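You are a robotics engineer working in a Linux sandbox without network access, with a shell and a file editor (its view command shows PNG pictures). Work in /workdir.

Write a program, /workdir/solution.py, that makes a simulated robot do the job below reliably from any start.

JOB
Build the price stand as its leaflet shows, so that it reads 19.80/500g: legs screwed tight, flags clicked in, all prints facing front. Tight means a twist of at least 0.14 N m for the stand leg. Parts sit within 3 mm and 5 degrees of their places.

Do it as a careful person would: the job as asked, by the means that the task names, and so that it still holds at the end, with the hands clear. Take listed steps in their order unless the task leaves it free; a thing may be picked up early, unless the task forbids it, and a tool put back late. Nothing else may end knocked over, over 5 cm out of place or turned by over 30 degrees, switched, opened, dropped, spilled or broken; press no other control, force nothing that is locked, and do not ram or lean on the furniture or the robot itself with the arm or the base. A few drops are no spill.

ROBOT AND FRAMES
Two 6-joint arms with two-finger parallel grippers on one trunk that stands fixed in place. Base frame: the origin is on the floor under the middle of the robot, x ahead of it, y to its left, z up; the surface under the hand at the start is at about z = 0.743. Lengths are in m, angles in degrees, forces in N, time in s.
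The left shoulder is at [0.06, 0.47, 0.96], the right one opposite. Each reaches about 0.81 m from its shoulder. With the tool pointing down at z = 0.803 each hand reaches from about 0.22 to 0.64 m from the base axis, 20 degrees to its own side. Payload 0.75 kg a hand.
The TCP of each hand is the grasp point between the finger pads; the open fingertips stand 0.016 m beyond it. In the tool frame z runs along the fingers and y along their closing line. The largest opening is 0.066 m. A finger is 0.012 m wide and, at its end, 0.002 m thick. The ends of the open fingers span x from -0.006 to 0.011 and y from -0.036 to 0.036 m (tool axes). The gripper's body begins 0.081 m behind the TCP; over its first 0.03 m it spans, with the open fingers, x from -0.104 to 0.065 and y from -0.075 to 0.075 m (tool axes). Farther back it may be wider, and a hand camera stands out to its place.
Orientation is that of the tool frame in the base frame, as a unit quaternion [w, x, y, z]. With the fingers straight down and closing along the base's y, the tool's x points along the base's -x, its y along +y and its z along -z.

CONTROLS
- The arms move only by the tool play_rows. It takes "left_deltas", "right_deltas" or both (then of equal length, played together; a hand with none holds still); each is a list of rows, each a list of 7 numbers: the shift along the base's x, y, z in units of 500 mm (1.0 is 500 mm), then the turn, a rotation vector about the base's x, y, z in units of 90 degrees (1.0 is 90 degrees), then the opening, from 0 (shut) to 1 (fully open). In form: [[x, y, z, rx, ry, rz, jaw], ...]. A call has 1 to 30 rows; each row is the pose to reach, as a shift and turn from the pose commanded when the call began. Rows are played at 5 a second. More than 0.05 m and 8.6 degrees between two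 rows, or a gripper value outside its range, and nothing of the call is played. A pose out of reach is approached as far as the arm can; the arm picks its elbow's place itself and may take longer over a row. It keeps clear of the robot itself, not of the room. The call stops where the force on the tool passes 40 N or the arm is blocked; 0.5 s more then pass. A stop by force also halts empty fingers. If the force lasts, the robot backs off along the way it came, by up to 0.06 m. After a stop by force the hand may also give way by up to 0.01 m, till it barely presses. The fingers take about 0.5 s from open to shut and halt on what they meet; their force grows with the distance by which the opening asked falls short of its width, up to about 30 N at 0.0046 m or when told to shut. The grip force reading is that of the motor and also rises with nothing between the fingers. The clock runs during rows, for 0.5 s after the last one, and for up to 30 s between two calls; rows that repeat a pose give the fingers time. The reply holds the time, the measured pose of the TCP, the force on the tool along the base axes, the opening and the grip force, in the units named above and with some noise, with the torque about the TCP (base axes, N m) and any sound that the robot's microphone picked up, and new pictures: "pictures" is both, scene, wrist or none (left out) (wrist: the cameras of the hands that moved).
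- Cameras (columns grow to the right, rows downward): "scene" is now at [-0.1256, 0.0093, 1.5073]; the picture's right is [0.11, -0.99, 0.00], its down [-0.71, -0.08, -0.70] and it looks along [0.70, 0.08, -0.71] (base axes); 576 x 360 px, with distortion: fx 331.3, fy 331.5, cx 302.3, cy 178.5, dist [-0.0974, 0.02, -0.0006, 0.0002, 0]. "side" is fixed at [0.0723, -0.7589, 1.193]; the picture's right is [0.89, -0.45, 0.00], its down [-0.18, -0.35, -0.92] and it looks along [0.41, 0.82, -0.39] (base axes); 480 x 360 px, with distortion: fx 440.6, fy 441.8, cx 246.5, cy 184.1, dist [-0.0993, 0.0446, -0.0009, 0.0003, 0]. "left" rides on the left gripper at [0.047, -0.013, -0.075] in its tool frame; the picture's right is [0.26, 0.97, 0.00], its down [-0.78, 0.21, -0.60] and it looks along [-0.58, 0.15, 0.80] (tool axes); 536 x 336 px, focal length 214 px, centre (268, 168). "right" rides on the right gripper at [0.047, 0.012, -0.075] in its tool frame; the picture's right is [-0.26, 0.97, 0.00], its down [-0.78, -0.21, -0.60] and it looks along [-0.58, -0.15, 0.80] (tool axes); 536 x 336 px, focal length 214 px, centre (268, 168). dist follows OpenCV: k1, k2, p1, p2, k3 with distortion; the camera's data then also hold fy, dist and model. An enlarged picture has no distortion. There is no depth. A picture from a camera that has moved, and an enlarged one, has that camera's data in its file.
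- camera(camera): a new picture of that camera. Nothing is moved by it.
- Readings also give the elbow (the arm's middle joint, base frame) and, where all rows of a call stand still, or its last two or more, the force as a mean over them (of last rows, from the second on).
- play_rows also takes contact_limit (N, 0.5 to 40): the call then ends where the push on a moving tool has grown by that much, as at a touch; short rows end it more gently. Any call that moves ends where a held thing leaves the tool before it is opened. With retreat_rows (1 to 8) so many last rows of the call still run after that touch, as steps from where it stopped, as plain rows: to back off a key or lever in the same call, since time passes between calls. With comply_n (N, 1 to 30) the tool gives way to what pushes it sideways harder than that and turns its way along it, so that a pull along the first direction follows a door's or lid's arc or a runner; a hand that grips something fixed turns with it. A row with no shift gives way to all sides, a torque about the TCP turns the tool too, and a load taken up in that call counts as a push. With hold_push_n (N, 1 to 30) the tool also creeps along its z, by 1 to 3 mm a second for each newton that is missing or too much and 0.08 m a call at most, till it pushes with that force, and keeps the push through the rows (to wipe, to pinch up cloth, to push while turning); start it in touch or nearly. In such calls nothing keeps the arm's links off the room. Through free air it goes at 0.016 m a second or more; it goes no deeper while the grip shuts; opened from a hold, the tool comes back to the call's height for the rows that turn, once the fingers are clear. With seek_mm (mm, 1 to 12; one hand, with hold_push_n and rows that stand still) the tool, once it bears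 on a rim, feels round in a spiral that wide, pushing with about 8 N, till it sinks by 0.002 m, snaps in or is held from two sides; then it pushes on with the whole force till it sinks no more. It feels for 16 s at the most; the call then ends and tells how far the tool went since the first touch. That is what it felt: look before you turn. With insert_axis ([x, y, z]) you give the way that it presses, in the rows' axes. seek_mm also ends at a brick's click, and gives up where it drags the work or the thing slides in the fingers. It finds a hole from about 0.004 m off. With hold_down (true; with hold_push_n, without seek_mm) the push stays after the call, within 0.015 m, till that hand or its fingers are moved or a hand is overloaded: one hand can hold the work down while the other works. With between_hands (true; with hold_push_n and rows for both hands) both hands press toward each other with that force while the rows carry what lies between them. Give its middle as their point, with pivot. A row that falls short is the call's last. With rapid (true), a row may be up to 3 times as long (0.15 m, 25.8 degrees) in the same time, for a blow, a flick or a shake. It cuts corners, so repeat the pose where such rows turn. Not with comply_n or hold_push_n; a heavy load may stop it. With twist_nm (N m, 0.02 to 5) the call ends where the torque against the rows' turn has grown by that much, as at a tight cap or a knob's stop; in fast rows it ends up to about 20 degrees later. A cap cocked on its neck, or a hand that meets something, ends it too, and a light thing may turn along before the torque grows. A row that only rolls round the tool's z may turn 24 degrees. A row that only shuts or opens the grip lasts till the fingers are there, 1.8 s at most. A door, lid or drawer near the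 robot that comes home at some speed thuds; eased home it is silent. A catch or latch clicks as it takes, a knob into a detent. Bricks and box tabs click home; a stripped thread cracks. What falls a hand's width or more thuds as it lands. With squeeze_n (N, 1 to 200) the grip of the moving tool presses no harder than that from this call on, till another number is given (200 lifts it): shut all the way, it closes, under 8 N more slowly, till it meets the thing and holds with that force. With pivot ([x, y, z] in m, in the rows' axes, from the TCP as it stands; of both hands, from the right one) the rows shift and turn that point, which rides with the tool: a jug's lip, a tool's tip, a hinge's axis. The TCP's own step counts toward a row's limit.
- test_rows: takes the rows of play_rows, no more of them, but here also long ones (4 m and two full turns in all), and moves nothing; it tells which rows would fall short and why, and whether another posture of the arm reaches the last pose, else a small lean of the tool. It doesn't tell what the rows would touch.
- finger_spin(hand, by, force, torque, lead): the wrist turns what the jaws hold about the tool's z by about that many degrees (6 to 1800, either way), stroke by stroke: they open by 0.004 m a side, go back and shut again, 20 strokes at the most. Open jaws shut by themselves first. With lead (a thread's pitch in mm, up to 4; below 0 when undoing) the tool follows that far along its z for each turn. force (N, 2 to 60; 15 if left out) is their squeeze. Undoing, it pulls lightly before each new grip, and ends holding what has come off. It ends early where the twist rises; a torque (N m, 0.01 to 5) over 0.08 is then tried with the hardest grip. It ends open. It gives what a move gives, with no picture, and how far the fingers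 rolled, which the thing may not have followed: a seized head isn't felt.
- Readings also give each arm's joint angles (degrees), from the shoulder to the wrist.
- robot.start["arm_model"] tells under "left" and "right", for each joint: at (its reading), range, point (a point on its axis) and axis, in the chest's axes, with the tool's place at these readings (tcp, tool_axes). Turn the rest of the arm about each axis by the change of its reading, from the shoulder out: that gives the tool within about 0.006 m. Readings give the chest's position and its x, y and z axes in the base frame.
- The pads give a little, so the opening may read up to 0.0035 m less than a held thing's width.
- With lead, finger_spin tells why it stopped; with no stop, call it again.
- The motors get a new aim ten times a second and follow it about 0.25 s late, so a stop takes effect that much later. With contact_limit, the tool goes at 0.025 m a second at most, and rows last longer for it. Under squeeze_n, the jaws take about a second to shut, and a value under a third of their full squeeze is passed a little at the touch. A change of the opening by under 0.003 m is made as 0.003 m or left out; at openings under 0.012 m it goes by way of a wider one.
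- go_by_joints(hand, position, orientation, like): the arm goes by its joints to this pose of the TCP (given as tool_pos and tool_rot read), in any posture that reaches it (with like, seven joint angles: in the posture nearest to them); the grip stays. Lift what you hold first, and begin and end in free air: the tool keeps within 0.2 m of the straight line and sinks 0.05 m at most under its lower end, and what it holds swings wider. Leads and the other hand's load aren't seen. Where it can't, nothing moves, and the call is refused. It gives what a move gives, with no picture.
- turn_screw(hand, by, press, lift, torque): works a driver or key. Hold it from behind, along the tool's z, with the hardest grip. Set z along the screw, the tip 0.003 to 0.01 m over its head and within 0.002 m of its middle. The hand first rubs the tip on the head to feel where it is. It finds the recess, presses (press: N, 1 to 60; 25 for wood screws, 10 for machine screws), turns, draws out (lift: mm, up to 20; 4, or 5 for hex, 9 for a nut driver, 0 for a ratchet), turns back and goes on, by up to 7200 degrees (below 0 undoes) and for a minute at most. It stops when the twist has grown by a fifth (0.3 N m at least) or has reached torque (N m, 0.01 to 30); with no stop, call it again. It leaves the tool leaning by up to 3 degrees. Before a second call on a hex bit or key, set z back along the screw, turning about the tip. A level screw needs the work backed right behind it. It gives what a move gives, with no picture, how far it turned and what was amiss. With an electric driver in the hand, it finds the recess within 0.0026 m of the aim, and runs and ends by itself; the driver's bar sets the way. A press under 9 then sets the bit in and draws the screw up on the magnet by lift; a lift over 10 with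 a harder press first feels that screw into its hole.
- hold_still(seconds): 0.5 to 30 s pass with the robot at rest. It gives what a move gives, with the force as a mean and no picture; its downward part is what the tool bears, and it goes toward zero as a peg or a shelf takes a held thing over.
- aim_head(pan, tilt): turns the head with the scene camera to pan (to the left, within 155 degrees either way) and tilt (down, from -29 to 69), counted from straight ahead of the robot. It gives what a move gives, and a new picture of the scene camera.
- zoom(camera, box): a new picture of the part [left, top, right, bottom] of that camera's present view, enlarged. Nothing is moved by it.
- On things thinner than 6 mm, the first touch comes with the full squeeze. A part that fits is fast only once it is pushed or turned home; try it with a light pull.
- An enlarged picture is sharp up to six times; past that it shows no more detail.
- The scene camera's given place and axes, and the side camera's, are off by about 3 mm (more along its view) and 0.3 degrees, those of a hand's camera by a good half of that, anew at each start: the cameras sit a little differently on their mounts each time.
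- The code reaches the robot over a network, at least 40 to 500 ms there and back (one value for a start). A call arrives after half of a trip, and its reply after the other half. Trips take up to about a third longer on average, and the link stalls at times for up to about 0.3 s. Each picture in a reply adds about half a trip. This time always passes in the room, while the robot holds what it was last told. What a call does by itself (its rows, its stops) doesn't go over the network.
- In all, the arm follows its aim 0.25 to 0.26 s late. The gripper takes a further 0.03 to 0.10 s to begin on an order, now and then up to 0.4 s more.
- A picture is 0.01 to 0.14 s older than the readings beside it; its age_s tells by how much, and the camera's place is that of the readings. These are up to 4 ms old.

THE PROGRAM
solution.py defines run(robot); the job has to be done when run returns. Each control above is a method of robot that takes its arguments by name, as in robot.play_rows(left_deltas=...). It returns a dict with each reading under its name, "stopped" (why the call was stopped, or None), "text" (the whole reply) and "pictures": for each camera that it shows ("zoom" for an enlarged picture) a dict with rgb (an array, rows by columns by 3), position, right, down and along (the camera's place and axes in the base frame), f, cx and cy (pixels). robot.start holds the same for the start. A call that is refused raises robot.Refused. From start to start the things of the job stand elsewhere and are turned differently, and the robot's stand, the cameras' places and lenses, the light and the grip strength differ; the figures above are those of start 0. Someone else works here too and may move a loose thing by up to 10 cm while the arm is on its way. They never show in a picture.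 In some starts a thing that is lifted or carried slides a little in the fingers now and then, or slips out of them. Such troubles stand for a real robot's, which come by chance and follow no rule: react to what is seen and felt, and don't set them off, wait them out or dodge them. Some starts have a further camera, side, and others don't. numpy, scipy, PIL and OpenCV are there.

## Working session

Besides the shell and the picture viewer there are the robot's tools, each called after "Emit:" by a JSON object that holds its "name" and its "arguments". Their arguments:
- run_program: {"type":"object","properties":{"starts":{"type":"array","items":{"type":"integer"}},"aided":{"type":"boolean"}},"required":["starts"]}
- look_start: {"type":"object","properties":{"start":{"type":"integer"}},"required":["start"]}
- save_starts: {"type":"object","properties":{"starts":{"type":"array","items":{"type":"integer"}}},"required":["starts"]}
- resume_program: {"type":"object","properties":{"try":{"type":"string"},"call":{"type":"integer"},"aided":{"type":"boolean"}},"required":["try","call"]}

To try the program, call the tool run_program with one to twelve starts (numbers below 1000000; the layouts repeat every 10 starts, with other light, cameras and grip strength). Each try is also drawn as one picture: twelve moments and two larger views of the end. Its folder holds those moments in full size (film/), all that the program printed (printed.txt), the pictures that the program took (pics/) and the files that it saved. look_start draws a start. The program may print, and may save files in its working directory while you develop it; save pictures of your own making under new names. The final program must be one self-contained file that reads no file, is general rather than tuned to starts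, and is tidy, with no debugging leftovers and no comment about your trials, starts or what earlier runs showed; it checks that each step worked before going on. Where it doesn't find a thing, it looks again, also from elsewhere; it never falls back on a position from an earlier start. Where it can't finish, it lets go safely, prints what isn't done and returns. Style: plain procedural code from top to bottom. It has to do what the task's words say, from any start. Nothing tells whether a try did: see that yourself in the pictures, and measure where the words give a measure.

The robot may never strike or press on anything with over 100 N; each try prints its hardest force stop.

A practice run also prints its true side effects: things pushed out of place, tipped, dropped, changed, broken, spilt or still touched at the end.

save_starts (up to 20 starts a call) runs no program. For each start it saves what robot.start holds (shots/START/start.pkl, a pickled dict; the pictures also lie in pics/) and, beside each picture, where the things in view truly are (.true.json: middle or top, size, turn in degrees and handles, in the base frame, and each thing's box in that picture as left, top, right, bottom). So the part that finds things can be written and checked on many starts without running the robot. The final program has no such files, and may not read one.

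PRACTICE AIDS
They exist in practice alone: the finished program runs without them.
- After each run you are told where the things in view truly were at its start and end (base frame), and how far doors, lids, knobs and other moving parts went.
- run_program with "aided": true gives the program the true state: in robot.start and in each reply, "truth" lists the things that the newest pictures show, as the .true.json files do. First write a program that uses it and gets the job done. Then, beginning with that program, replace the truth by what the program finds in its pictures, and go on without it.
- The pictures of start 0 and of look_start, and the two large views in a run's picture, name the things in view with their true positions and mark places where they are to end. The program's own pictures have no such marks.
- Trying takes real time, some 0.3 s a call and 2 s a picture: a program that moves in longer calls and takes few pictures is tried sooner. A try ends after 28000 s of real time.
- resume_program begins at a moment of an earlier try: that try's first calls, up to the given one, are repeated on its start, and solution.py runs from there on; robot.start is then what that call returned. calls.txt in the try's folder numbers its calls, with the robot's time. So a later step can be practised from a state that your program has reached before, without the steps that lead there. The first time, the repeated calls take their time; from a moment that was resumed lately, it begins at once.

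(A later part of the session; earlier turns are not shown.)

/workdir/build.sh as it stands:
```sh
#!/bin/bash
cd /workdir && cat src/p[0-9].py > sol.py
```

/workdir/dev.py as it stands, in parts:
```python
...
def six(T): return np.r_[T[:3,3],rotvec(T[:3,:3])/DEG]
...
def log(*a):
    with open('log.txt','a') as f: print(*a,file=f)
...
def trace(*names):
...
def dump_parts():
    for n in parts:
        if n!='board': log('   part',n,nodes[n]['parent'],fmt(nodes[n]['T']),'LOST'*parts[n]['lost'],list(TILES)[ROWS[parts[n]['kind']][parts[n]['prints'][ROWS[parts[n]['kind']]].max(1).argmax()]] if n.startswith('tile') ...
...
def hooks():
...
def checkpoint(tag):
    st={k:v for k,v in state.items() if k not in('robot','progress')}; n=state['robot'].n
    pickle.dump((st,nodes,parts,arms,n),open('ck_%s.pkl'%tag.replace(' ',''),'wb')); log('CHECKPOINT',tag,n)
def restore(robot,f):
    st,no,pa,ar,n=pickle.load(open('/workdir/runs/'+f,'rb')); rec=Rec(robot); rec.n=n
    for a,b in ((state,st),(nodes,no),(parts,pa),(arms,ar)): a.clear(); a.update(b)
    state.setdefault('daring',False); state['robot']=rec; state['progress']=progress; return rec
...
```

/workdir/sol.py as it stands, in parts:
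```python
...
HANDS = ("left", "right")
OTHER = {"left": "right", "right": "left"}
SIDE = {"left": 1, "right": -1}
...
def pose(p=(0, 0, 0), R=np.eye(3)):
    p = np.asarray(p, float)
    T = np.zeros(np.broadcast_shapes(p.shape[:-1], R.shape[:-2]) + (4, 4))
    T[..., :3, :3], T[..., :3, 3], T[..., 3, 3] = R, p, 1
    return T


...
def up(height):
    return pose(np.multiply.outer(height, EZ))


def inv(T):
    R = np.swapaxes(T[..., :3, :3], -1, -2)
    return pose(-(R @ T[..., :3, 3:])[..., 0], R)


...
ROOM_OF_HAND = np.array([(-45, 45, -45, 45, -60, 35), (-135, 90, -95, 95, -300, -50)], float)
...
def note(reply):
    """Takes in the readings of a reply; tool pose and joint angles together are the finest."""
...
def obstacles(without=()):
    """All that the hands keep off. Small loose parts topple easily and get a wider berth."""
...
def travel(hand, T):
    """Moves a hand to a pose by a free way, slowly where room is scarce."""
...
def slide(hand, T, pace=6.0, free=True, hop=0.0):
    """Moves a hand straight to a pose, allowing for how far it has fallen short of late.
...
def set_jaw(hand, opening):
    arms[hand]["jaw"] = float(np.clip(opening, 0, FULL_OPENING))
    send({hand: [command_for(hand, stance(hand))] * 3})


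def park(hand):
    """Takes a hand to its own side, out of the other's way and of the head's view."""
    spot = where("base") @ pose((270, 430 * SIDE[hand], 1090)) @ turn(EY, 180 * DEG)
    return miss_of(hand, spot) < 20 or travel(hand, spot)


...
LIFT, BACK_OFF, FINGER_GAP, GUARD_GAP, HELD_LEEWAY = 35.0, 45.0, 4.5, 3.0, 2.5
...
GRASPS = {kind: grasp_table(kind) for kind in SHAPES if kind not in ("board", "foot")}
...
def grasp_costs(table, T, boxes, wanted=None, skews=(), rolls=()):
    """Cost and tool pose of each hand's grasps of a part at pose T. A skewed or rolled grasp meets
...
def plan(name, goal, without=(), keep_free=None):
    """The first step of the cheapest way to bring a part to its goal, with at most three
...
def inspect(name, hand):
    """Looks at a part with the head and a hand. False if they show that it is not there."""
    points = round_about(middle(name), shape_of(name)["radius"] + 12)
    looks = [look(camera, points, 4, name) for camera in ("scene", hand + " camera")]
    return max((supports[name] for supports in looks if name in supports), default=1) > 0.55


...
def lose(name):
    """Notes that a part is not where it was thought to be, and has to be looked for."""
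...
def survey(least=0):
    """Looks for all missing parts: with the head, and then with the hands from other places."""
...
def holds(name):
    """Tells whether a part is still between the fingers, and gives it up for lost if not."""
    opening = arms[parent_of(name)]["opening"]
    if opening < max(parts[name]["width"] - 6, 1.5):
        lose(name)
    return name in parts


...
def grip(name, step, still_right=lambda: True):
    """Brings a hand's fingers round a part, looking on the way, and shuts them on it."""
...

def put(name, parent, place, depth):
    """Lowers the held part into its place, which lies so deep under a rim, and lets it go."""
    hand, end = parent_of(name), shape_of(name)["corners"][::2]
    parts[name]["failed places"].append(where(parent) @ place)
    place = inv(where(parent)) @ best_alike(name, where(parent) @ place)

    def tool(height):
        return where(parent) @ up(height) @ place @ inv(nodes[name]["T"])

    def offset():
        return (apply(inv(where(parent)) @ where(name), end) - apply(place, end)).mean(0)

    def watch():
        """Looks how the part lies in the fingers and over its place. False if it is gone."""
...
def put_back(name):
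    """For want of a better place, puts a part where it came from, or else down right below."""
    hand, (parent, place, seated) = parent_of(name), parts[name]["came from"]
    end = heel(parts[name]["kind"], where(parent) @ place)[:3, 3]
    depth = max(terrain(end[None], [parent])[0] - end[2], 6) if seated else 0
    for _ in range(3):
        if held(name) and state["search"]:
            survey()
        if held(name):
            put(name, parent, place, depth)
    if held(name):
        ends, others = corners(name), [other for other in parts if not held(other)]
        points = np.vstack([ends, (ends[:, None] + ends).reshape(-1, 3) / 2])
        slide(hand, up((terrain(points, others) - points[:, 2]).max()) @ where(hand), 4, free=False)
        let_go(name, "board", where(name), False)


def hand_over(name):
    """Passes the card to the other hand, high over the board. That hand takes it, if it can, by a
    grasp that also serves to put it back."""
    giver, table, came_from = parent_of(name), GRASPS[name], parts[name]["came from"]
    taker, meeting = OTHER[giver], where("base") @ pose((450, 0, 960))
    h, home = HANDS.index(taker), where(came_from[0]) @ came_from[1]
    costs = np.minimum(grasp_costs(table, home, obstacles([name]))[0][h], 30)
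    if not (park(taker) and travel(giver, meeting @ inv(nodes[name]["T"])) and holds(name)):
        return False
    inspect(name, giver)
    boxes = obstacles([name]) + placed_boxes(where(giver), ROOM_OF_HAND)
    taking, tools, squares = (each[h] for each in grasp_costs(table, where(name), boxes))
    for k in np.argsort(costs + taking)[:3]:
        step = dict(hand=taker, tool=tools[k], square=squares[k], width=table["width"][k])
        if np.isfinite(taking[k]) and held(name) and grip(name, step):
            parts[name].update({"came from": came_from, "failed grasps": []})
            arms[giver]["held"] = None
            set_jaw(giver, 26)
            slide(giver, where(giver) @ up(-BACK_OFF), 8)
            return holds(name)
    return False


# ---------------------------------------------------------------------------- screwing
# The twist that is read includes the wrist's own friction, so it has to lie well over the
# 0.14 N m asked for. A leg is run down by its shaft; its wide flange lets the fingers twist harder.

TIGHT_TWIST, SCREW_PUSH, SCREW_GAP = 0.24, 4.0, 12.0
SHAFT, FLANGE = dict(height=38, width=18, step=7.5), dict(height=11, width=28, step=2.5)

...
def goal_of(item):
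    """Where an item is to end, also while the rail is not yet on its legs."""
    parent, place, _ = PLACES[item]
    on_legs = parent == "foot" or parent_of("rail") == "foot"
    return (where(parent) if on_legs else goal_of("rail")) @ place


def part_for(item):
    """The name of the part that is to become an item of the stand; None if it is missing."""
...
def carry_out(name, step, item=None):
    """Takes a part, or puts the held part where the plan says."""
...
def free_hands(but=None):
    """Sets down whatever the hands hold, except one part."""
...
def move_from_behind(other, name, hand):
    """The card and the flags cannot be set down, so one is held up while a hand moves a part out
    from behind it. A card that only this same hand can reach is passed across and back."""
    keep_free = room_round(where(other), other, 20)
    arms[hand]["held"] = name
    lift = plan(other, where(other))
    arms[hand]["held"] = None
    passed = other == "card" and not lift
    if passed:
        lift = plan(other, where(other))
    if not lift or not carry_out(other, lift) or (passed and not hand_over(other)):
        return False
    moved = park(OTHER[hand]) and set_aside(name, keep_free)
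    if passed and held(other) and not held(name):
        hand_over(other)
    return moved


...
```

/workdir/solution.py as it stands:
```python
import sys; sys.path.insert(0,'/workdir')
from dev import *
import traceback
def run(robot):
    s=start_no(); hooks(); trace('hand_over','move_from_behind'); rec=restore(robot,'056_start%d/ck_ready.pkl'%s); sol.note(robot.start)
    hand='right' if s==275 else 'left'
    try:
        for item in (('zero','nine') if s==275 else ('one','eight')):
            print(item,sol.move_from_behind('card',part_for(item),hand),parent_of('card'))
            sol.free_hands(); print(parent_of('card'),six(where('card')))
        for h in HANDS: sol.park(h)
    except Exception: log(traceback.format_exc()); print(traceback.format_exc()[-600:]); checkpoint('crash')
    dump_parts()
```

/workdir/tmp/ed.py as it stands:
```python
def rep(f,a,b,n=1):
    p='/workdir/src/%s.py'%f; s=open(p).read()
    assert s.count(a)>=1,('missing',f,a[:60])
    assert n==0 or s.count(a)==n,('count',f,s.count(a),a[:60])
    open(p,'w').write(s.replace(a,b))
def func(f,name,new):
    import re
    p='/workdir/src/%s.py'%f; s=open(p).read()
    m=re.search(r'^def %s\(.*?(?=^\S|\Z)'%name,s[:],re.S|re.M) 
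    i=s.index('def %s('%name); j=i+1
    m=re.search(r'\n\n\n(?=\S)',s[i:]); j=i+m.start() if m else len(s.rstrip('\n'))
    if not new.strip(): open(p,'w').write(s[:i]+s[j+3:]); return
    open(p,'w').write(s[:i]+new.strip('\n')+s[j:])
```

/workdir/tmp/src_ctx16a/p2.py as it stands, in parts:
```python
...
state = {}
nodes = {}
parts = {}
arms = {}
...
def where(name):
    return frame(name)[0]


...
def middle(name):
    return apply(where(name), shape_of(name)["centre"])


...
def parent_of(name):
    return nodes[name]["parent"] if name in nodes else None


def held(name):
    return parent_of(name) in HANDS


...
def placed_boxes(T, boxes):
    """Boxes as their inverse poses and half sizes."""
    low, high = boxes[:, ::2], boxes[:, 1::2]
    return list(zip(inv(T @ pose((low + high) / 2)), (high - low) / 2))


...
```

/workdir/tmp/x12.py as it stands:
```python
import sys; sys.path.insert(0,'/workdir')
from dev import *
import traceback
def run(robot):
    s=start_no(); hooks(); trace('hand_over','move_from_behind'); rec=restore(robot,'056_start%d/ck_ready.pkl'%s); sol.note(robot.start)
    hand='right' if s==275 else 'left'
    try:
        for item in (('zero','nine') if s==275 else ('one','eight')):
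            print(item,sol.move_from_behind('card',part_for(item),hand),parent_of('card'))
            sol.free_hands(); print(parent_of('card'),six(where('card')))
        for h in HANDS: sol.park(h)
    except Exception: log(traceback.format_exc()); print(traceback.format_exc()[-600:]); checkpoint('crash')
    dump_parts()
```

View /workdir/runs/058_start275/film.png

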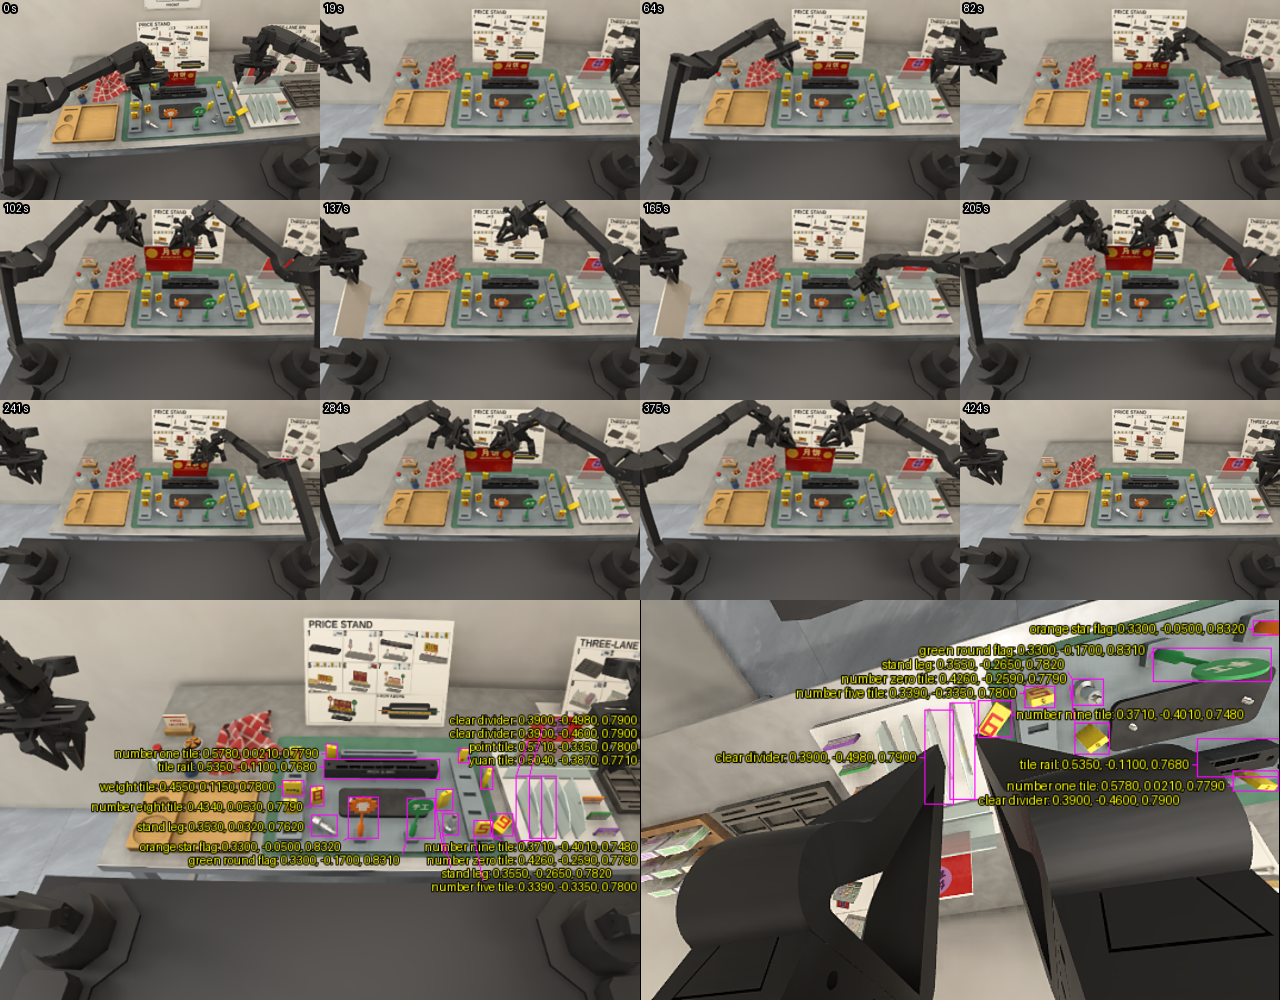

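```bash
cd /workdir; cat > tmp/e2.py <<'E'
from ed import *
func('p6','hand_over','''
def hand_over(name):
    """Passes the card to the other hand, high over the board. That hand takes it, if it can, by a
    grasp that also serves to put it back."""
    giver, table, came_from = parent_of(name), GRASPS[name], parts[name]["came from"]
    taker, meeting = OTHER[giver], where("base") @ pose((450, 0, 960))
    h, home = HANDS.index(taker), where(came_from[0]) @ came_from[1]
    costs = np.minimum(grasp_costs(table, home, obstacles([name]))[0][h], 30)
    for _ in range(4):
        if state["search"]:
            survey()
        if not held(name) or not holds(name):
            return False
        if not park(taker) or not travel(giver, meeting @ inv(nodes[name]["T"])):
            continue
        inspect(name, giver)
        boxes = obstacles([name]) + placed_boxes(where(giver), ROOM_OF_HAND)
        taking, tools, squares = (each[h] for each in grasp_costs(table, where(name), boxes))
        k = np.argmin(costs + taking)
        costs[k] += 4
        step = dict(hand=taker, tool=tools[k], square=squares[k], width=table["width"][k])
        if np.isfinite(taking[k]) and holds(name) and grip(name, step):
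            parts[name].update({"came from": came_from, "failed grasps": []})
            arms[giver]["held"] = None
            set_jaw(giver, 26)
            slide(giver, where(giver) @ up(-BACK_OFF), 8)
            return holds(name)
    return False
''')
rep('p7','''    if passed and held(other) and not held(name):
        hand_over(other)
''','''    if passed and held(other):
        free_hands(but=other)
        hand_over(other)
''')
rep('p6','''    """For want of a better place, puts a part where it came from, or else down right below."""''',
'''    """For want of a better place, puts a part where it came from, or else down on the board."""''')
rep('p6','''            put(name, parent, place, depth)
    if held(name):
        ends, others''','''            put(name, parent, place, depth)
    if held(name) and middle(name)[2] > 150:
        inward = np.clip(middle(name), (-60, -150, 0), (60, 150, np.inf)) - middle(name)
        travel(hand, pose(inward) @ where(hand))
    if held(name):
        ends, others''')
E
(cd tmp; python3 e2.py); ./build.sh; sed -n '/^def held/,/^def /p' src/p2.py; sed -i "s/ for item in (('zero','nine') if s==275 else ('one','eight')):/ for item in (('zero','nine') if s==275 else ('one','zero')):/" tmp/x12.py; (./py tmp/lay.py 125 > tmp/l1.txt 2>&1 &  sleep 2; ./py tmp/lay.py 133 > tmp/l2.txt 2>&1; wait); cat tmp/l1.txt tmp/l2.txt; cp tmp/x12.py solution.py
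```

```text
def held(name):
    return parent_of(name) in HANDS


def is_loose(name):
125 ok grips 21  B(455,-110) yua(-193,163) one(177,-204) nin(189,-27) eig(26,145) zer(-33,149) 53s
133 ok grips 23  B(455,-110) lL(-111,159) yua(-186,140) one(-202,-196) nin(201,-36) eig(-55,146) zer(-37,-150) 55s
```

Emit:
{"name": "resume_program", "arguments": {"try": "056_start275", "call": 39}}

```text
start 275: the program ran to its end; ended at 452 s after 228 calls; force stops 0; side effects: none; picture: runs/059_start275/film.png
truly, at the start (base frame, m): tile rail middle [0.535, -0.11, 0.768], turned -90.0 degrees; yuan tile middle [0.504, -0.387, 0.771], turned -22.0 degrees; number one tile middle [0.578, 0.021, 0.779], turned 71.0 degrees; number nine tile middle [0.4, -0.419, 0.76], turned 14.0 degrees; point tile middle [0.571, -0.335, 0.78], turned -90.0 degrees; number eight tile middle [0.434, 0.053, 0.779], turned -72.0 degrees; number zero tile middle [0.431, -0.256, 0.779], turned 119.0 degrees; weight tile middle [0.455, 0.115, 0.78], turned -90.0 degrees; red name card middle [0.595, -0.11, 0.814], turned -90.0 degrees; stand leg middle [0.353, 0.032, 0.762], turned 161.0 degrees; stand leg middle [0.355, -0.265, 0.782], turned -90.0 degrees; orange star flag middle [0.33, -0.05, 0.832], turned -90.0 degrees; green round flag middle [0.33, -0.17, 0.831], turned -90.0 degrees; number three tile middle [0.397, 0.115, 0.78], turned -90.0 degrees; number five tile middle [0.339, -0.335, 0.78], turned -90.0 degrees; clear divider middle [0.39, -0.46, 0.79], turned 0.0 degrees
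truly, at the end (base frame, m): tile rail middle [0.535, -0.11, 0.768], turned -90.0 degrees; yuan tile middle [0.504, -0.387, 0.771], turned -22.0 degrees; number one tile middle [0.578, 0.021, 0.779], turned 71.0 degrees; number nine tile middle [0.486, -0.27, 0.756], turned 180.0 degrees; point tile middle [0.571, -0.335, 0.78], turned -90.0 degrees; number eight tile middle [0.434, 0.053, 0.779], turned -72.0 degrees; number zero tile middle [0.425, -0.259, 0.779], turned 120.0 degrees; weight tile middle [0.455, 0.115, 0.78], turned -90.0 degrees; red name card middle [0.594, -0.11, 0.814], turned -90.0 degrees; stand leg middle [0.353, 0.032, 0.762], turned 160.0 degrees; stand leg middle [0.355, -0.265, 0.782], turned -90.0 degrees; orange star flag middle [0.33, -0.05, 0.832], turned -90.0 degrees; green round flag middle [0.33, -0.17, 0.831], turned -90.0 degrees; clear divider middle [0.39, -0.46, 0.79], turned 0.0 degrees; number five tile middle [0.339, -0.335, 0.78], turned -90.0 degrees; clear divider middle [0.39, -0.498, 0.79], turned 0.0 degrees
zero True right
board [140.16   0.22   0.91  -0.02   1.96  -0.  ]
nine True right
board [140.08  -0.01   0.86   0.01  -0.36   0.  ]
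```

```bash
cd /workdir; cat > tmp/x13.py <<'E'
import sys; sys.path.insert(0,'/workdir')
from dev import *
import traceback
def run(robot):
    hooks(); trace('hand_over','move_from_behind'); rec=restore(robot,'056_start279/ck_ready.pkl'); sol.note(robot.start)
    orig=sol.set_aside
    def set_aside(name,k):
        r=orig(name,k)
        if name!='card': sol.lose(name)
        return r
    sol.set_aside=set_aside
    try:
        print(sol.move_from_behind('card',part_for('one'),'left'),parent_of('card'))
        sol.free_hands(); print(parent_of('card'),six(where('card')))
        name=part_for('zero'); step=sol.plan(name,goal_of('zero')); print(sol.carry_out(name,step)); sol.park(step['hand'])
        sol.put=lambda *a: False
        sol.put_back(name); print(name in parts and six(where(name)))
        for h in HANDS: sol.park(h)
    except Exception: log(traceback.format_exc()); print(traceback.format_exc()[-600:]); checkpoint('crash')
    dump_parts()
E
cp tmp/x13.py solution.py
```

```text
(no output)
```

Emit:
{"name": "resume_program", "arguments": {"try": "056_start279", "call": 39}}

```text
start 279: the program ran to its end; ended at 263 s after 129 calls; force stops 0; side effects: none; picture: runs/060_start279/film.png
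truly, at the start (base frame, m): tile rail middle [0.535, 0.09, 0.768], turned -90.0 degrees; yuan tile middle [0.307, -0.115, 0.779], turned 69.0 degrees; number one tile middle [0.455, 0.262, 0.779], turned 42.0 degrees; number nine tile middle [0.298, -0.036, 0.779], turned 128.0 degrees; point tile middle [0.571, -0.135, 0.78], turned -90.0 degrees; number eight tile middle [0.535, 0.269, 0.779], turned 121.0 degrees; number zero tile middle [0.302, -0.159, 0.779], turned -99.0 degrees; weight tile middle [0.455, 0.315, 0.78], turned -90.0 degrees; red name card middle [0.595, 0.09, 0.814], turned -90.0 degrees; stand leg middle [0.354, 0.252, 0.762], turned -87.0 degrees; stand leg middle [0.378, -0.076, 0.764], turned 22.0 degrees; orange star flag middle [0.33, 0.15, 0.832], turned -90.0 degrees; green round flag middle [0.33, 0.03, 0.831], turned -90.0 degrees; number five tile middle [0.339, -0.135, 0.78], turned -90.0 degrees; number three tile middle [0.397, 0.315, 0.78], turned -90.0 degrees; clear divider middle [0.39, -0.26, 0.79], turned 0.0 degrees
truly, at the end (base frame, m): tile rail middle [0.535, 0.09, 0.768], turned -90.0 degrees; yuan tile middle [0.307, -0.115, 0.779], turned 69.0 degrees; number one tile middle [0.442, 0.239, 0.779], turned -90.0 degrees; number nine tile middle [0.298, -0.036, 0.779], turned 128.0 degrees; point tile middle [0.571, -0.135, 0.78], turned -90.0 degrees; number eight tile middle [0.535, 0.269, 0.779], turned 121.0 degrees; number zero tile middle [0.278, -0.43, 0.768], turned 0.0 degrees; weight tile middle [0.455, 0.315, 0.78], turned -90.0 degrees; red name card middle [0.596, 0.09, 0.814], turned -90.0 degrees; stand leg middle [0.354, 0.252, 0.762], turned -88.0 degrees; stand leg middle [0.378, -0.076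, 0.763], turned 20.0 degrees; orange star flag middle [0.33, 0.15, 0.832], turned -90.0 degrees; green round flag middle [0.33, 0.03, 0.831], turned -90.0 degrees; purple price tag middle [0.335, -0.45, 0.768], turned -90.0 degrees; clear divider middle [0.39, -0.374, 0.79], turned 0.0 degrees; clear divider middle [0.39, -0.336, 0.79], turned 0.0 degrees
True left
board [140.13  -0.23   0.91   0.02   0.19  -0.01]
True
[-186.38 -520.54   20.25  -15.62  -15.65   89.16]
```

```bash
cd /workdir; cat > tmp/e3.py <<'E'
from ed import *
rep('p6','''        inward = np.clip(middle(name), (-60, -150, 0), (60, 150, np.inf)) - middle(name)
        travel(hand, pose(inward) @ where(hand))
''','''        travel(hand, pose((-120, 150 * SIDE[hand], 220) - middle(name)) @ where(hand))
''')
E
(cd tmp; python3 e3.py); ./build.sh; cat > tmp/x13.py <<'E'
import sys; sys.path.insert(0,'/workdir')
from dev import *
import traceback
def run(robot):
    hooks(); trace('hand_over','move_from_behind'); rec=restore(robot,'056_start279/ck_ready.pkl'); sol.note(robot.start)
    try:
        name=part_for('zero'); step=sol.plan(name,goal_of('zero')); print(sol.carry_out(name,step)); sol.park(step['hand'])
        sol.put=lambda *a: False
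        sol.put_back(name); print(name in parts and six(where(name)))
        for h in HANDS: sol.park(h)
    except Exception: log(traceback.format_exc()); print(traceback.format_exc()[-600:]); checkpoint('crash')
    dump_parts()
E
cp tmp/x13.py solution.py
```

```text
(no output)
```

Emit:
{"name": "resume_program", "arguments": {"try": "056_start279", "call": 39}}

```text
start 279: the program ran to its end; ended at 111 s after 25 calls; force stops 0; side effects: none; picture: runs/061_start279/film.png
truly, at the start (base frame, m): tile rail middle [0.535, 0.09, 0.768], turned -90.0 degrees; yuan tile middle [0.307, -0.115, 0.779], turned 69.0 degrees; number one tile middle [0.455, 0.262, 0.779], turned 42.0 degrees; number nine tile middle [0.298, -0.036, 0.779], turned 128.0 degrees; point tile middle [0.571, -0.135, 0.78], turned -90.0 degrees; number eight tile middle [0.535, 0.269, 0.779], turned 121.0 degrees; number zero tile middle [0.302, -0.159, 0.779], turned -99.0 degrees; weight tile middle [0.455, 0.315, 0.78], turned -90.0 degrees; red name card middle [0.595, 0.09, 0.814], turned -90.0 degrees; stand leg middle [0.354, 0.252, 0.762], turned -87.0 degrees; stand leg middle [0.378, -0.076, 0.764], turned 22.0 degrees; orange star flag middle [0.33, 0.15, 0.832], turned -90.0 degrees; green round flag middle [0.33, 0.03, 0.831], turned -90.0 degrees; number five tile middle [0.339, -0.135, 0.78], turned -90.0 degrees; number three tile middle [0.397, 0.315, 0.78], turned -90.0 degrees; clear divider middle [0.39, -0.26, 0.79], turned 0.0 degrees
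truly, at the end (base frame, m): tile rail middle [0.535, 0.09, 0.768], turned -90.0 degrees; yuan tile middle [0.307, -0.115, 0.779], turned 69.0 degrees; number one tile middle [0.455, 0.262, 0.779], turned 42.0 degrees; number nine tile middle [0.298, -0.036, 0.779], turned 128.0 degrees; point tile middle [0.571, -0.135, 0.78], turned -90.0 degrees; number eight tile middle [0.535, 0.269, 0.779], turned 121.0 degrees; number zero tile middle [0.324, -0.08, 0.756], turned -80.0 degrees; weight tile middle [0.455, 0.315, 0.78], turned -90.0 degrees; red name card middle [0.595, 0.09, 0.814], turned -90.0 degrees; stand leg middle [0.354, 0.252, 0.762], turned -88.0 degrees; stand leg middle [0.38, -0.074, 0.764], turned 13.0 degrees; orange star flag middle [0.33, 0.15, 0.832], turned -90.0 degrees; green round flag middle [0.33, 0.03, 0.831], turned -91.0 degrees; purple price tag middle [0.335, -0.45, 0.768], turned -90.0 degrees; clear divider middle [0.39, -0.374, 0.79], turned 0.0 degrees; clear divider middle [0.39, -0.336, 0.79], turned 0.0 degrees
True
[-123.59 -144.42   38.94  -15.27  -16.66   88.99]
```

```bash
cd /workdir; sed -n 1,330p src/p5.py
```

```text
# ---------------------------------------------------------------------------- finding things

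COUNTS = {"card": 1, "star": 1, "round": 1, "rail": 1, "foot": 1,
          "tile44": 1, "tile30": 8, "tile16": 1, "leg": 2}
BONUS = {"lying": 0.0, "leaning": -0.1, "perched": 0.0}
LEAST_MARK = {"card": 1.15, "star": 1.42, "round": 1.42}
WORK_AREA = np.array([(x, y, 0.0) for x in (-235, 270) for y in (-370, 370)])


def outline_of(shape):
    """Some of the edge samples of a shape, with its turned parts taken as prisms."""
    edges = [shape["edges"]]
    for x, y, profile in shape["lathes"]:
        for (r0, z0), (r1, z1) in zip(profile, profile[1:]):
            for a in np.arange(12 if z1 - z0 > 3 else 0) * 30:
                out, n1, n2 = rot(np.outer((a + np.array([0, -15, 15])) * DEG, EZ)) @ EX
                edges.append(line((x, y, z0) + r0 * out, (x, y, z1) + r1 * out, n1, n2))
    edges = np.vstack(edges)
    edges = edges[(edges[:, 6:9] * edges[:, 9:]).sum(1) < 0.99]
    return edges[::len(edges) // (280 if shape["lathes"] else 80)]


OUTLINES = {kind: outline_of(shape) for kind, shape in SHAPES.items()}


def tint(view, colour):
    """How far each pixel has a colour, from 0 to 1."""
    r, g, b = np.moveaxis(view["tones"] ** 2, 2, 0)
    most = np.maximum(r, g)
    u, v = (g - b) / most, (r - g) / most
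    tests = {"yellow": (u - 0.8 * v - 0.25, v + 0.14, 0.33 - v),
             "orange": (u - 0.18, v - 0.33, 0.75 - v), "red": (v - 0.65, 0.18 - u),
             "green": (u - 0.3, -v - 0.48), "steel": (0 * u - 0.02, 0.1 - np.hypot(u, v) / 2),
             "dark": (0.62 - most / np.median(most), 0.25 - np.abs(u), 0.25 - np.abs(v))}
    return np.clip(0.5 + np.min(tests[colour], 0) / 0.1, 0, 1)


def open_pixels(view, names):
    """The pixels that show neither the robot nor the named parts."""
    mask = np.ones(view["rgb"].shape[:2], np.float32)
    for name in names:
        for box in shape_of(name)["boxes"] + np.tile([-1, 1], 3):
            points = [(x, y, z) for x in box[:2] for y in box[2:4] for z in box[4:]]
            pixels, depth = project(view, apply(where(name), points))
            if depth.min() > 10:
                cv2.fillConvexPoly(mask, cv2.convexHull(np.int32(pixels.round())), 0)
    middles, radii = view["balls"]
    for pixel, depth, radius in zip(*project(view, middles), radii):
        if depth > radius + 15:
            cv2.circle(mask, np.int32(pixel).tolist(), int(view["f"] * 1.2 * radius / depth), 0, -1)
    return mask


def outline_scores(view, kind, T, layers, blur):
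    """How well the outlines of a part at these poses lie on edges and enclose its colour."""
    edges, scores = OUTLINES[kind], []
    points, n1, n2 = edges[:, :3], edges[:, 6:9], edges[:, 9:]
    sharp = (n1 * n2).sum(1) < 0.8
    for T in np.array_split(T, len(T) // 2000 + 1):
        eye = apply(inv(T), view["T"][:3, 3])
        one, two = (eye @ n.T > (points * n).sum(1) for n in (n1, n2))
        i, j = np.nonzero((one != two) | (one & sharp))
        on, along, inside = (project(view, apply(T, points + d)[i, j])[0]
                             for d in (0, edges[:, 3:6], -2 * (n1 + n2)))
        within, beyond = (sample(layers, p, cv2.BORDER_CONSTANT) for p in (inside, 2 * on - inside))
        value = edge_agreement(view, on, unit(along - on), blur) + within[:, 0]
        value -= 0.5 * beyond[:, 0] * (one != two)[i, j]
        scores.append(np.bincount(i, within[:, 1] * value, len(T))
                      / np.bincount(i, 0.75 * within[:, 1] + 0.25, len(T)))
    return np.concatenate(scores)


def terrain(points, names):
    """The height of the table, or of the named parts, under each point."""
    heights = np.full(len(points), TABLE_TOP)
    for T, half in solids([name for name in parts if name not in names]):
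        over = (np.abs(apply(T, points)[:, :2]) < half[:2]).all(1)
        heights[over] = np.maximum(heights[over], inv(T)[2, 3] + half[2])
    return heights


def lying_poses(kind):
    """The ways a loose part can rest over the origin, and whether each is a leaning one."""
    tilts = {"leg": (0, 96.6), "foot": (0,), "rail": (0, 90), "card": (0, 90, 20, 45, 70),
             "star": (0, 92), "round": (0, 92)}.get(kind, (0, 90, 25, 45, 65))
    ways = [(turn(EY, tilt * DEG), "leaning" if 0 < tilt < 90 else "lying",
             360 if tilt % 90 else 180) for tilt in tilts]
    ways += [(turn(EX, 90 * DEG), "lying", 180)] * kind.startswith("tile")
    shape, poses = SHAPES[kind], []
    for T, rest, span in ways:
        T = T @ pose(-shape["centre"])
        T = up(-apply(T, shape["edges"][:, :3])[:, 2].min()) @ T
        step = 15 if shape["radius"] < 60 else 6
        poses += [(turn(EZ, a * DEG) @ T, rest) for a in range(0, span, step)]
    return poses


def seats(kind):
    """The holders that a kind of part can sit in, as the parts they belong to and poses there."""
    if kind.startswith("tile"):
        places = [("board", (x, y, 29)) for x, y in RACK_SLOTS]
        places += [("rail", (POCKET_X, y, RAIL_TOP - POCKET_DEPTH + 28))
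                   for y, width in POCKETS.values() if width >= int(kind[4:])]
    elif kind in ("star", "round"):
        places = [(parent, (x, s * y, z)) for s in (-1, 1)
                  for parent, x, y, z in (("board", -125, 60, 16),
                                          ("rail", 0, HOLE_Y, RAIL_TOP + 1))]
    else:
        places = {"card": [("board", (140, 0, 1)), ("rail", (SLOT_X, 0, RAIL_TOP - SLOT_DEPTH))],
                  "leg": [("foot", (0, y, FOOT_TOP + 4)) for y in (-STUD_Y, STUD_Y)],
                  "rail": [("foot", (0, 0, FOOT_TOP + LEG_SHOULDER))], "foot": []}[kind]
    yaws = np.arange(0, 180, 12) if kind in ("star", "round") else (0,)
    return [(parent, pose(p) @ turn(EZ, a * DEG)) for parent, p in places for a in yaws
            if known(parent) and (parent != "rail" or parts["rail"]["seated"])]


def perches():
    """The poses of a rail that lies on top of one leg's peg or of both, instead of over them."""
    rise, yaws = LEG_TOP - LEG_SHOULDER, turn(EZ, np.array([-6, -3, 0, 3, 6]) * DEG)
    ways = [pose((0, y, 0)) @ yaws @ turn(EX, -rise / (2 * y)) @ pose((0, -y, 0))
            for y in (-STUD_Y, STUD_Y)]
    ways += [pose((x, y, rise)) @ yaws for x in range(-12, 13, 6) for y in range(-30, 31, 10)]
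    return where("foot") @ up(FOOT_TOP + LEG_SHOULDER) @ np.vstack(ways)


def heart_of(kind):
    """The point in the midst of a part's colour."""
    return np.array((0, 0, 112.0)) if kind in ("star", "round") else SHAPES[kind]["centre"]


def candidates(view, kind, aim, reach):
    """The best different poses for a part that shows within a reach of a point in the view."""
    shape, layers, scale = SHAPES[kind], layers_for(view, kind), pixels_per_mm(view, aim)
    step = max(3, shape["radius"] / 12)
    grid = np.meshgrid(*(np.arange(a, b, step) for a, b in WORK_AREA[::3, :2].T), 0)
    grid = np.reshape(grid, (3, -1)).T
    grid[:, 2] = terrain(grid, ["board"] + ["foot"] * known("foot"))
    raised = np.c_[grid[:, :2], terrain(grid, ["rail"] * known("rail"))]
    grid = np.vstack([grid, raised[raised[:, 2] > grid[:, 2]]])
    ray = unit(aim - view["T"][:3, 3])
    grid = grid[np.linalg.norm(np.cross(grid - aim, ray), axis=1) < reach + shape["radius"]]
    busy = 5 * scale * np.linalg.norm(edge_field(view, 0), axis=2) * layers[..., 1]
    seeds = cv2.GaussianBlur(busy if kind == "leg" else layers[..., 0], (0, 0), 3 * scale)
    poses = [where(parent) @ T for parent, T in seats(kind)]
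    rests = [parent for parent, _ in seats(kind)]
    if kind == "rail" and known("foot"):
        poses += list(perches())
        rests += ["perched"] * (len(poses) - len(rests))
    for T, rest in lying_poses(kind):
        pixels = project(view, grid + apply(T, heart_of(kind)))[0]
        shows = sample(seeds, pixels, cv2.BORDER_CONSTANT) > 0.4
        poses += list(pose(grid[shows]) @ T)
        rests += [rest] * shows.sum()
    poses, rests = np.reshape(poses, (-1, 4, 4)), np.array(rests)
    near = np.linalg.norm(np.cross(apply(poses, heart_of(kind)) - aim, ray), axis=1) < reach
    if not near.any():
        return []
    poses, rests = poses[near], rests[near]
    scores = outline_scores(view, kind, poses, layers, round(max(1, step * scale / 2.5), 1))
    scores += np.array([BONUS.get(rest, 0.25) for rest in rests]) * (0.3 if kind == "leg" else 1)
    scores += 0.012 * np.minimum(terrain(apply(poses, shape["centre"]), ["board"]), 0)
    order, best = np.argsort(-scores)[:8000], []
    poses, rests, scores = poses[order], rests[order], scores[order]
    hearts, axes = apply(poses, heart_of(kind)), np.abs(poses[:, :3, :3])
    left = np.ones(len(order), bool)
    while left.any() and len(best) < 80:
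        k = left.argmax()
        best.append(dict(kind=kind, T=poses[k], score=scores[k], rest=str(rests[k]),
                         heart=hearts[k]))
        left &= ((np.linalg.norm(hearts - hearts[k], axis=1) > 4 * step) | (rests != rests[k])
                 | ((np.abs(axes - axes[k]).max((1, 2)) > 0.4) & (reach < 200)))
    return best


def plainly_seated(guess):
    return guess["rest"] not in BONUS and guess["score"] > 1.25


def layers_for(view, kind):
    """For each pixel, whether it has a kind's colour and whether it is still to be explained."""
    grounds = [name for name in ("board", "rail", "foot") if known(name)]
    covers = [name for name in parts if known(name) and name not in grounds]
    free = open_pixels(view, covers + ["rail"] * (kind == "foot" and known("rail")))
    if kind == "leg":
        for name in grounds:
            edges = seen_edges(view, shape_of(name), where(name), [], 3000, False)
            for pixel in project(view, edges[:, :3])[0]:
                cv2.circle(free, np.int32(pixel.round()).tolist(), 2, 0, -1)
    return np.dstack([tint(view, SHAPES[kind]["colour"]) * free, free]).astype(np.float32)


def settle(view, guess):
    """Refines a candidate in a close view. Returns it with its fit and a mark of its worth."""
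    kind, T, shape = guess["kind"], guess["T"], SHAPES[guess["kind"]]
    centre, layers, boxes = apply(T, shape["centre"]), layers_for(view, kind), screens()
    size, loose = max(3, shape["radius"] / 15), guess["rest"] in BONUS
    spread = LOOSE * {"lying": (size, size, 0.6, 0.8, 0.8, 8 if size < 4 else 3),
                      "perched": (4, 4, 1, 1, 4, 2)}.get(guess["rest"], (4, 4, 2, 10, 10, 10))
    prior = doubt("board" if loose else guess["rest"], view["camera"], centre)
    prior += np.diag(spread ** 2) if loose else spread_at(centre, 1.5 * PLAY[kind], heel(kind, T))

    def score(d, cov):
        blur = power_of_two(pixels_per_mm(view, centre) * np.sqrt(cov[0, 0]) / 3)
        return (outline_scores(view, kind, twist(d, centre) @ T, layers, blur)
                - 0.004 * (d @ np.linalg.inv(prior) * d).sum(1))

    if loose:
        d = search(score, np.zeros(6), prior, 4, 150)
        T, centre = twist(d, centre) @ T, centre + d[:3]
        prior = np.diag(np.minimum(spread, LOOSE * (1, 1, 1, 3, 3, 2)) ** 2)
    fit = fit_edges([view], shape, T, centre, prior, boxes)
    if fit is None or (loose and overlap(kind, fit["T"], boxes) > 4):
        return None
    outline = outline_scores(view, kind, fit["T"][None], layers, 1.0)[0]
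    hull = cv2.convexHull(np.float32(project(view, apply(fit["T"], shape["corners"]))[0]))
    mark = fit["support"] + outline / (1.2 if kind == "leg" else 2) + BONUS.get(guess["rest"], 0.2)
    return dict(guess, fit=fit, spread=spread, outline=outline, mark=mark,
                area=cv2.contourArea(hull))


def overlap(kind, T, boxes):
    """How deep a part at pose T would reach into the boxes."""
    points = apply(T, OUTLINES[kind][:, :3])
    return max((half - np.abs(apply(B, points))).min(1).max() for B, half in boxes)


def missing(kind):
    return COUNTS[kind] - sum(part["kind"] == kind and not part["lost"] for part in parts.values())


def find_in(view, kinds, aim):
    """Looks for the missing parts of these kinds in a view, and at each likely spot closely."""
    def best_first(view, aim, reach):
        guesses = [g for kind in kinds if missing(kind) for g in candidates(view, kind, aim, reach)]
        return sorted(guesses, key=lambda g: -g["score"] - plainly_seated(g))

    camera, tried, failures = view["camera"], [], 0
    for spot in best_first(view, aim, 1000):
        kind, shape = spot["kind"], SHAPES[spot["kind"]]
        pixel = project(view, spot["heart"][None])[0]
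        reach = 0.6 * shape["radius"]
        apart = reach * pixels_per_mm(view, spot["heart"])
        if any(np.linalg.norm(pixel - old) < apart for old in tried):
            continue
        faint = spot["score"] < (0.25 if kind == "leg" else 0.5)
        if failures > 7 or faint or not any(map(missing, kinds)):
            break
        if tried and sample(layers_for(view, kind), pixel)[0, 1] < 0.5 and kind != "leg":
            continue
        tried.append(pixel)
        region = round_about(apply(spot["T"], shape["centre"]), shape["radius"] + 15)
        close = snap(camera, box_round(camera, region))
        rivals = best_first(close, spot["heart"], reach)
        sorts = [(g["kind"], g["rest"]) for g in rivals]
        rivals = [g for k, g in enumerate(rivals) if k < 3
                  or (g["score"] > rivals[0]["score"] - 0.35 and sorts[k] not in sorts[:k])]
        rivals += [dict(g, T=twist(np.r_[0, 0, 0, np.pi * EZ], g["heart"]) @ g["T"])
                   for g in rivals if g["kind"] == "rail"]
        rivals = [r for r in (settle(close, g) for g in rivals) if r]
        best = max(rivals, key=lambda r: r["mark"] + 0.3 * (np.log(r["area"]) + plainly_seated(r)),
                   default=None)
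        if (best and best["fit"]["support"] > 0.65 and best["mark"] > LEAST_MARK.get(kind, 1.25)
                and (best["outline"] > 0.85 or not best["kind"].startswith("tile"))):
            adopt(close, best)
        else:
            failures += 1


def adopt(view, find):
    """Enters a find among the parts, under the first name of its kind that is free."""
    kind, fit, rest = find["kind"], find["fit"], find["rest"]
    names = [kind] if COUNTS[kind] == 1 else [f"{kind} {k}" for k in range(COUNTS[kind])]
    name = next(name for name in names if name not in parts or parts[name]["lost"])
    ways = [np.eye(4), turn(EZ, np.pi)] if kind in ("foot", "card", "star", "round") else []
    about = max(ways, key=lambda way: front_mark(view, name, fit["T"] @ way), default=np.eye(4))
    T = fit["T"] @ about
    if kind == "foot":
        flat = pose(T[:3, 3] * (1, 1, 0)) @ turn(EZ, np.arctan2(T[1, 0], T[0, 0]))
        put_part(name, kind, flat, 5 * SLIDING)
    else:
        put_part(name, kind, T, find["spread"])
    if rest not in BONUS:
        pin_down(name, rest, inv(where(rest)) @ find["T"] @ about, True)
    parts[name].update({"prints": np.zeros((len(TILES), 4)), "failed grasps": [],
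                        "failed places": []})
    absorb(name, view["camera"], middle(name), inv(view["T"]) @ T, fit["info"], fit["pull"])
    read_tile(view, name, T)


def front_mark(view, name, T):
    """How well a view bears out that a part's front is where pose T has it."""
    if name == "foot":
        return T[:3, 0] @ (where(name)[:3, 0] if name in parts else EX)
    facing = -np.sign(apply(inv(T), view["T"][:3, 3])[0])
    if name == "card":
        return facing
    points = [(-2.5 * facing, y, z) for y in range(-12, 13) for z in range(104, 121)]
    colours = sample(view["rgb"], project(view, apply(T, points))[0])
    return facing * ((colours.min(1) > 0.7 * colours.max(1)).mean() - 0.08)


# ---------------------------------------------------------------------------- reading the tiles
# Each tile gathers evidence for every print and for each of the four ways round that it can be.

TILES = {"yuan": "Y", "one": "1", "nine": "9", "point": ".", "eight": "8", "zero": "0",
         "weight": "/500g", "three": "3", "five": "5", "seven": "7"}
FLIPS = [np.eye(4)] + [turn(axis, np.pi) for axis in (EX, EY, EZ)]
FACES = ((pose((-5, 0, 0), np.c_[-EY, EZ, -EX]), 56), (pose((0, 0, 28), np.c_[-EY, EX, EZ]), 10))
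YUAN = np.array([[(-9, 21), (0, 7.5)], [(9, 21), (0, 7.5)], [(0, 7.5), (0, -10)],
                 [(-6.5, 5), (6.5, 5)], [(-6.5, -2.3), (6.5, -2.3)]])
# The large digits are strokes between the corners of a seven-segment figure.
DIGITS = {"1": "gh", "9": "dcabfe", "8": "abfeacd", "0": "abfea", "3": "abdcdfe", "5": "bacdfe",
          "7": "abf"}
NODES = dict(a=(-9.2, 23.5), b=(9.2, 23.5), c=(-9.2, 7.1), d=(9.2, 7.1), e=(-9.2, -9.3),
             f=(9.2, -9.3), g=(0, 23.5), h=(0, -9.3))


def tile_kind(tile):
    return f"tile{POCKETS.get(tile, (0, 30))[1]}"


ROWS = {kind: [k for k, tile in enumerate(TILES) if tile_kind(tile) == kind]
        for kind in map(tile_kind, TILES)}


def draw_print(tile, height):
    """The ink on a tile's front or on its top end, at two cells a mm."""
    text, front = TILES[tile], height > 10
```

```bash
cd /workdir; for d in runs/0[2-6]*; do f=$d/log.txt; [ -f $f ] || continue; grep -A3 "left the tool" $f | grep -m3 "lose" | sed "s#^#$(basename $d) #" ; done | cut -c1-100
```

```text
020_start100 ### 369 t=612 lose tile30 5
024_start116 ### 658 t=996 lose tile30 7
026_start131 ### 95 t=152 lose leg 0
026_start131 ## 255 t=481 lose leg 1
026_start133 ## 586 t=839 lose tile30 7
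027_start148 ## 53 t=85 lose leg 0
033_start166 ## 274 t=533 lose rail
037_start198 ### 59 t=89 lose leg 1
045_start238 ### 537 t=934 lose rail
046_start223 ## 533 t=787 lose tile30 4
052_start255 ### 374 t=589 lose rail
054_start261 ### 487 t=864 lose tile30 6
054_start267 ### 63 t=89 lose leg 0
058_start275 #### 208 t=350 lose tile30 5
```

```bash
cd /workdir; cp -r src tmp/src_ctx16b; ./build.sh; cp sol.py solution.py; (timeout 1500 ./py tmp/lay.py r 150 230 2 > tmp/l1.txt 2>&1 &  sleep 2; timeout 1500 ./py tmp/lay.py r 151 230 2 > tmp/l2.txt 2>&1; wait); cat tmp/l1.txt tmp/l2.txt | grep -c " ok "; cat tmp/l1.txt tmp/l2.txt | grep -v " ok "
```

```text
Still running in the background as job /tmp/bash_jobs.1000/dd61ead75f76 (pid 23697).
```

```bash
cd /workdir; cat /tmp/bash_jobs.1000/dd61ead75f76/stdout; wc -l tmp/l1.txt tmp/l2.txt; cat tmp/l1.txt tmp/l2.txt | awk '$4>24' | cut -c1-200
```

```text
80
  40 tmp/l1.txt
  40 tmp/l2.txt
  80 total
182 ok grips 25  B(505,-110) rail(74,22,179) lL(-103,155) yua(202,-309) one(-184,-266) nin(196,-105L) eig(147,-154) zer(-184,-317) 47s
220 ok grips 25  B(455,-10) yua(196,143L) one(-192,-203) nin(190,-306) eig(200,-113L) zer(-105,-11) 87s
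175 ok grips 26  B(455,-110) lL(-89,147) rL(-89,-137) yua(42,170) one(204,-12) nin(-201,176) eig(-141,-1) zer(192,-142L) 76s
```

```bash
cd /workdir; awk 'length>100' sol.py; cmp sol.py solution.py && python3 -m pyflakes solution.py 2>&1 | head; grep -n "open(\|pickle\|^import\|^from" solution.py; wc -l solution.py
```

```text
python3.13: No module named pyflakes
6:import cv2
7:import numpy as np
8:from scipy.optimize import linear_sum_assignment
9:from scipy.spatial.transform import Rotation
2797 solution.py
```

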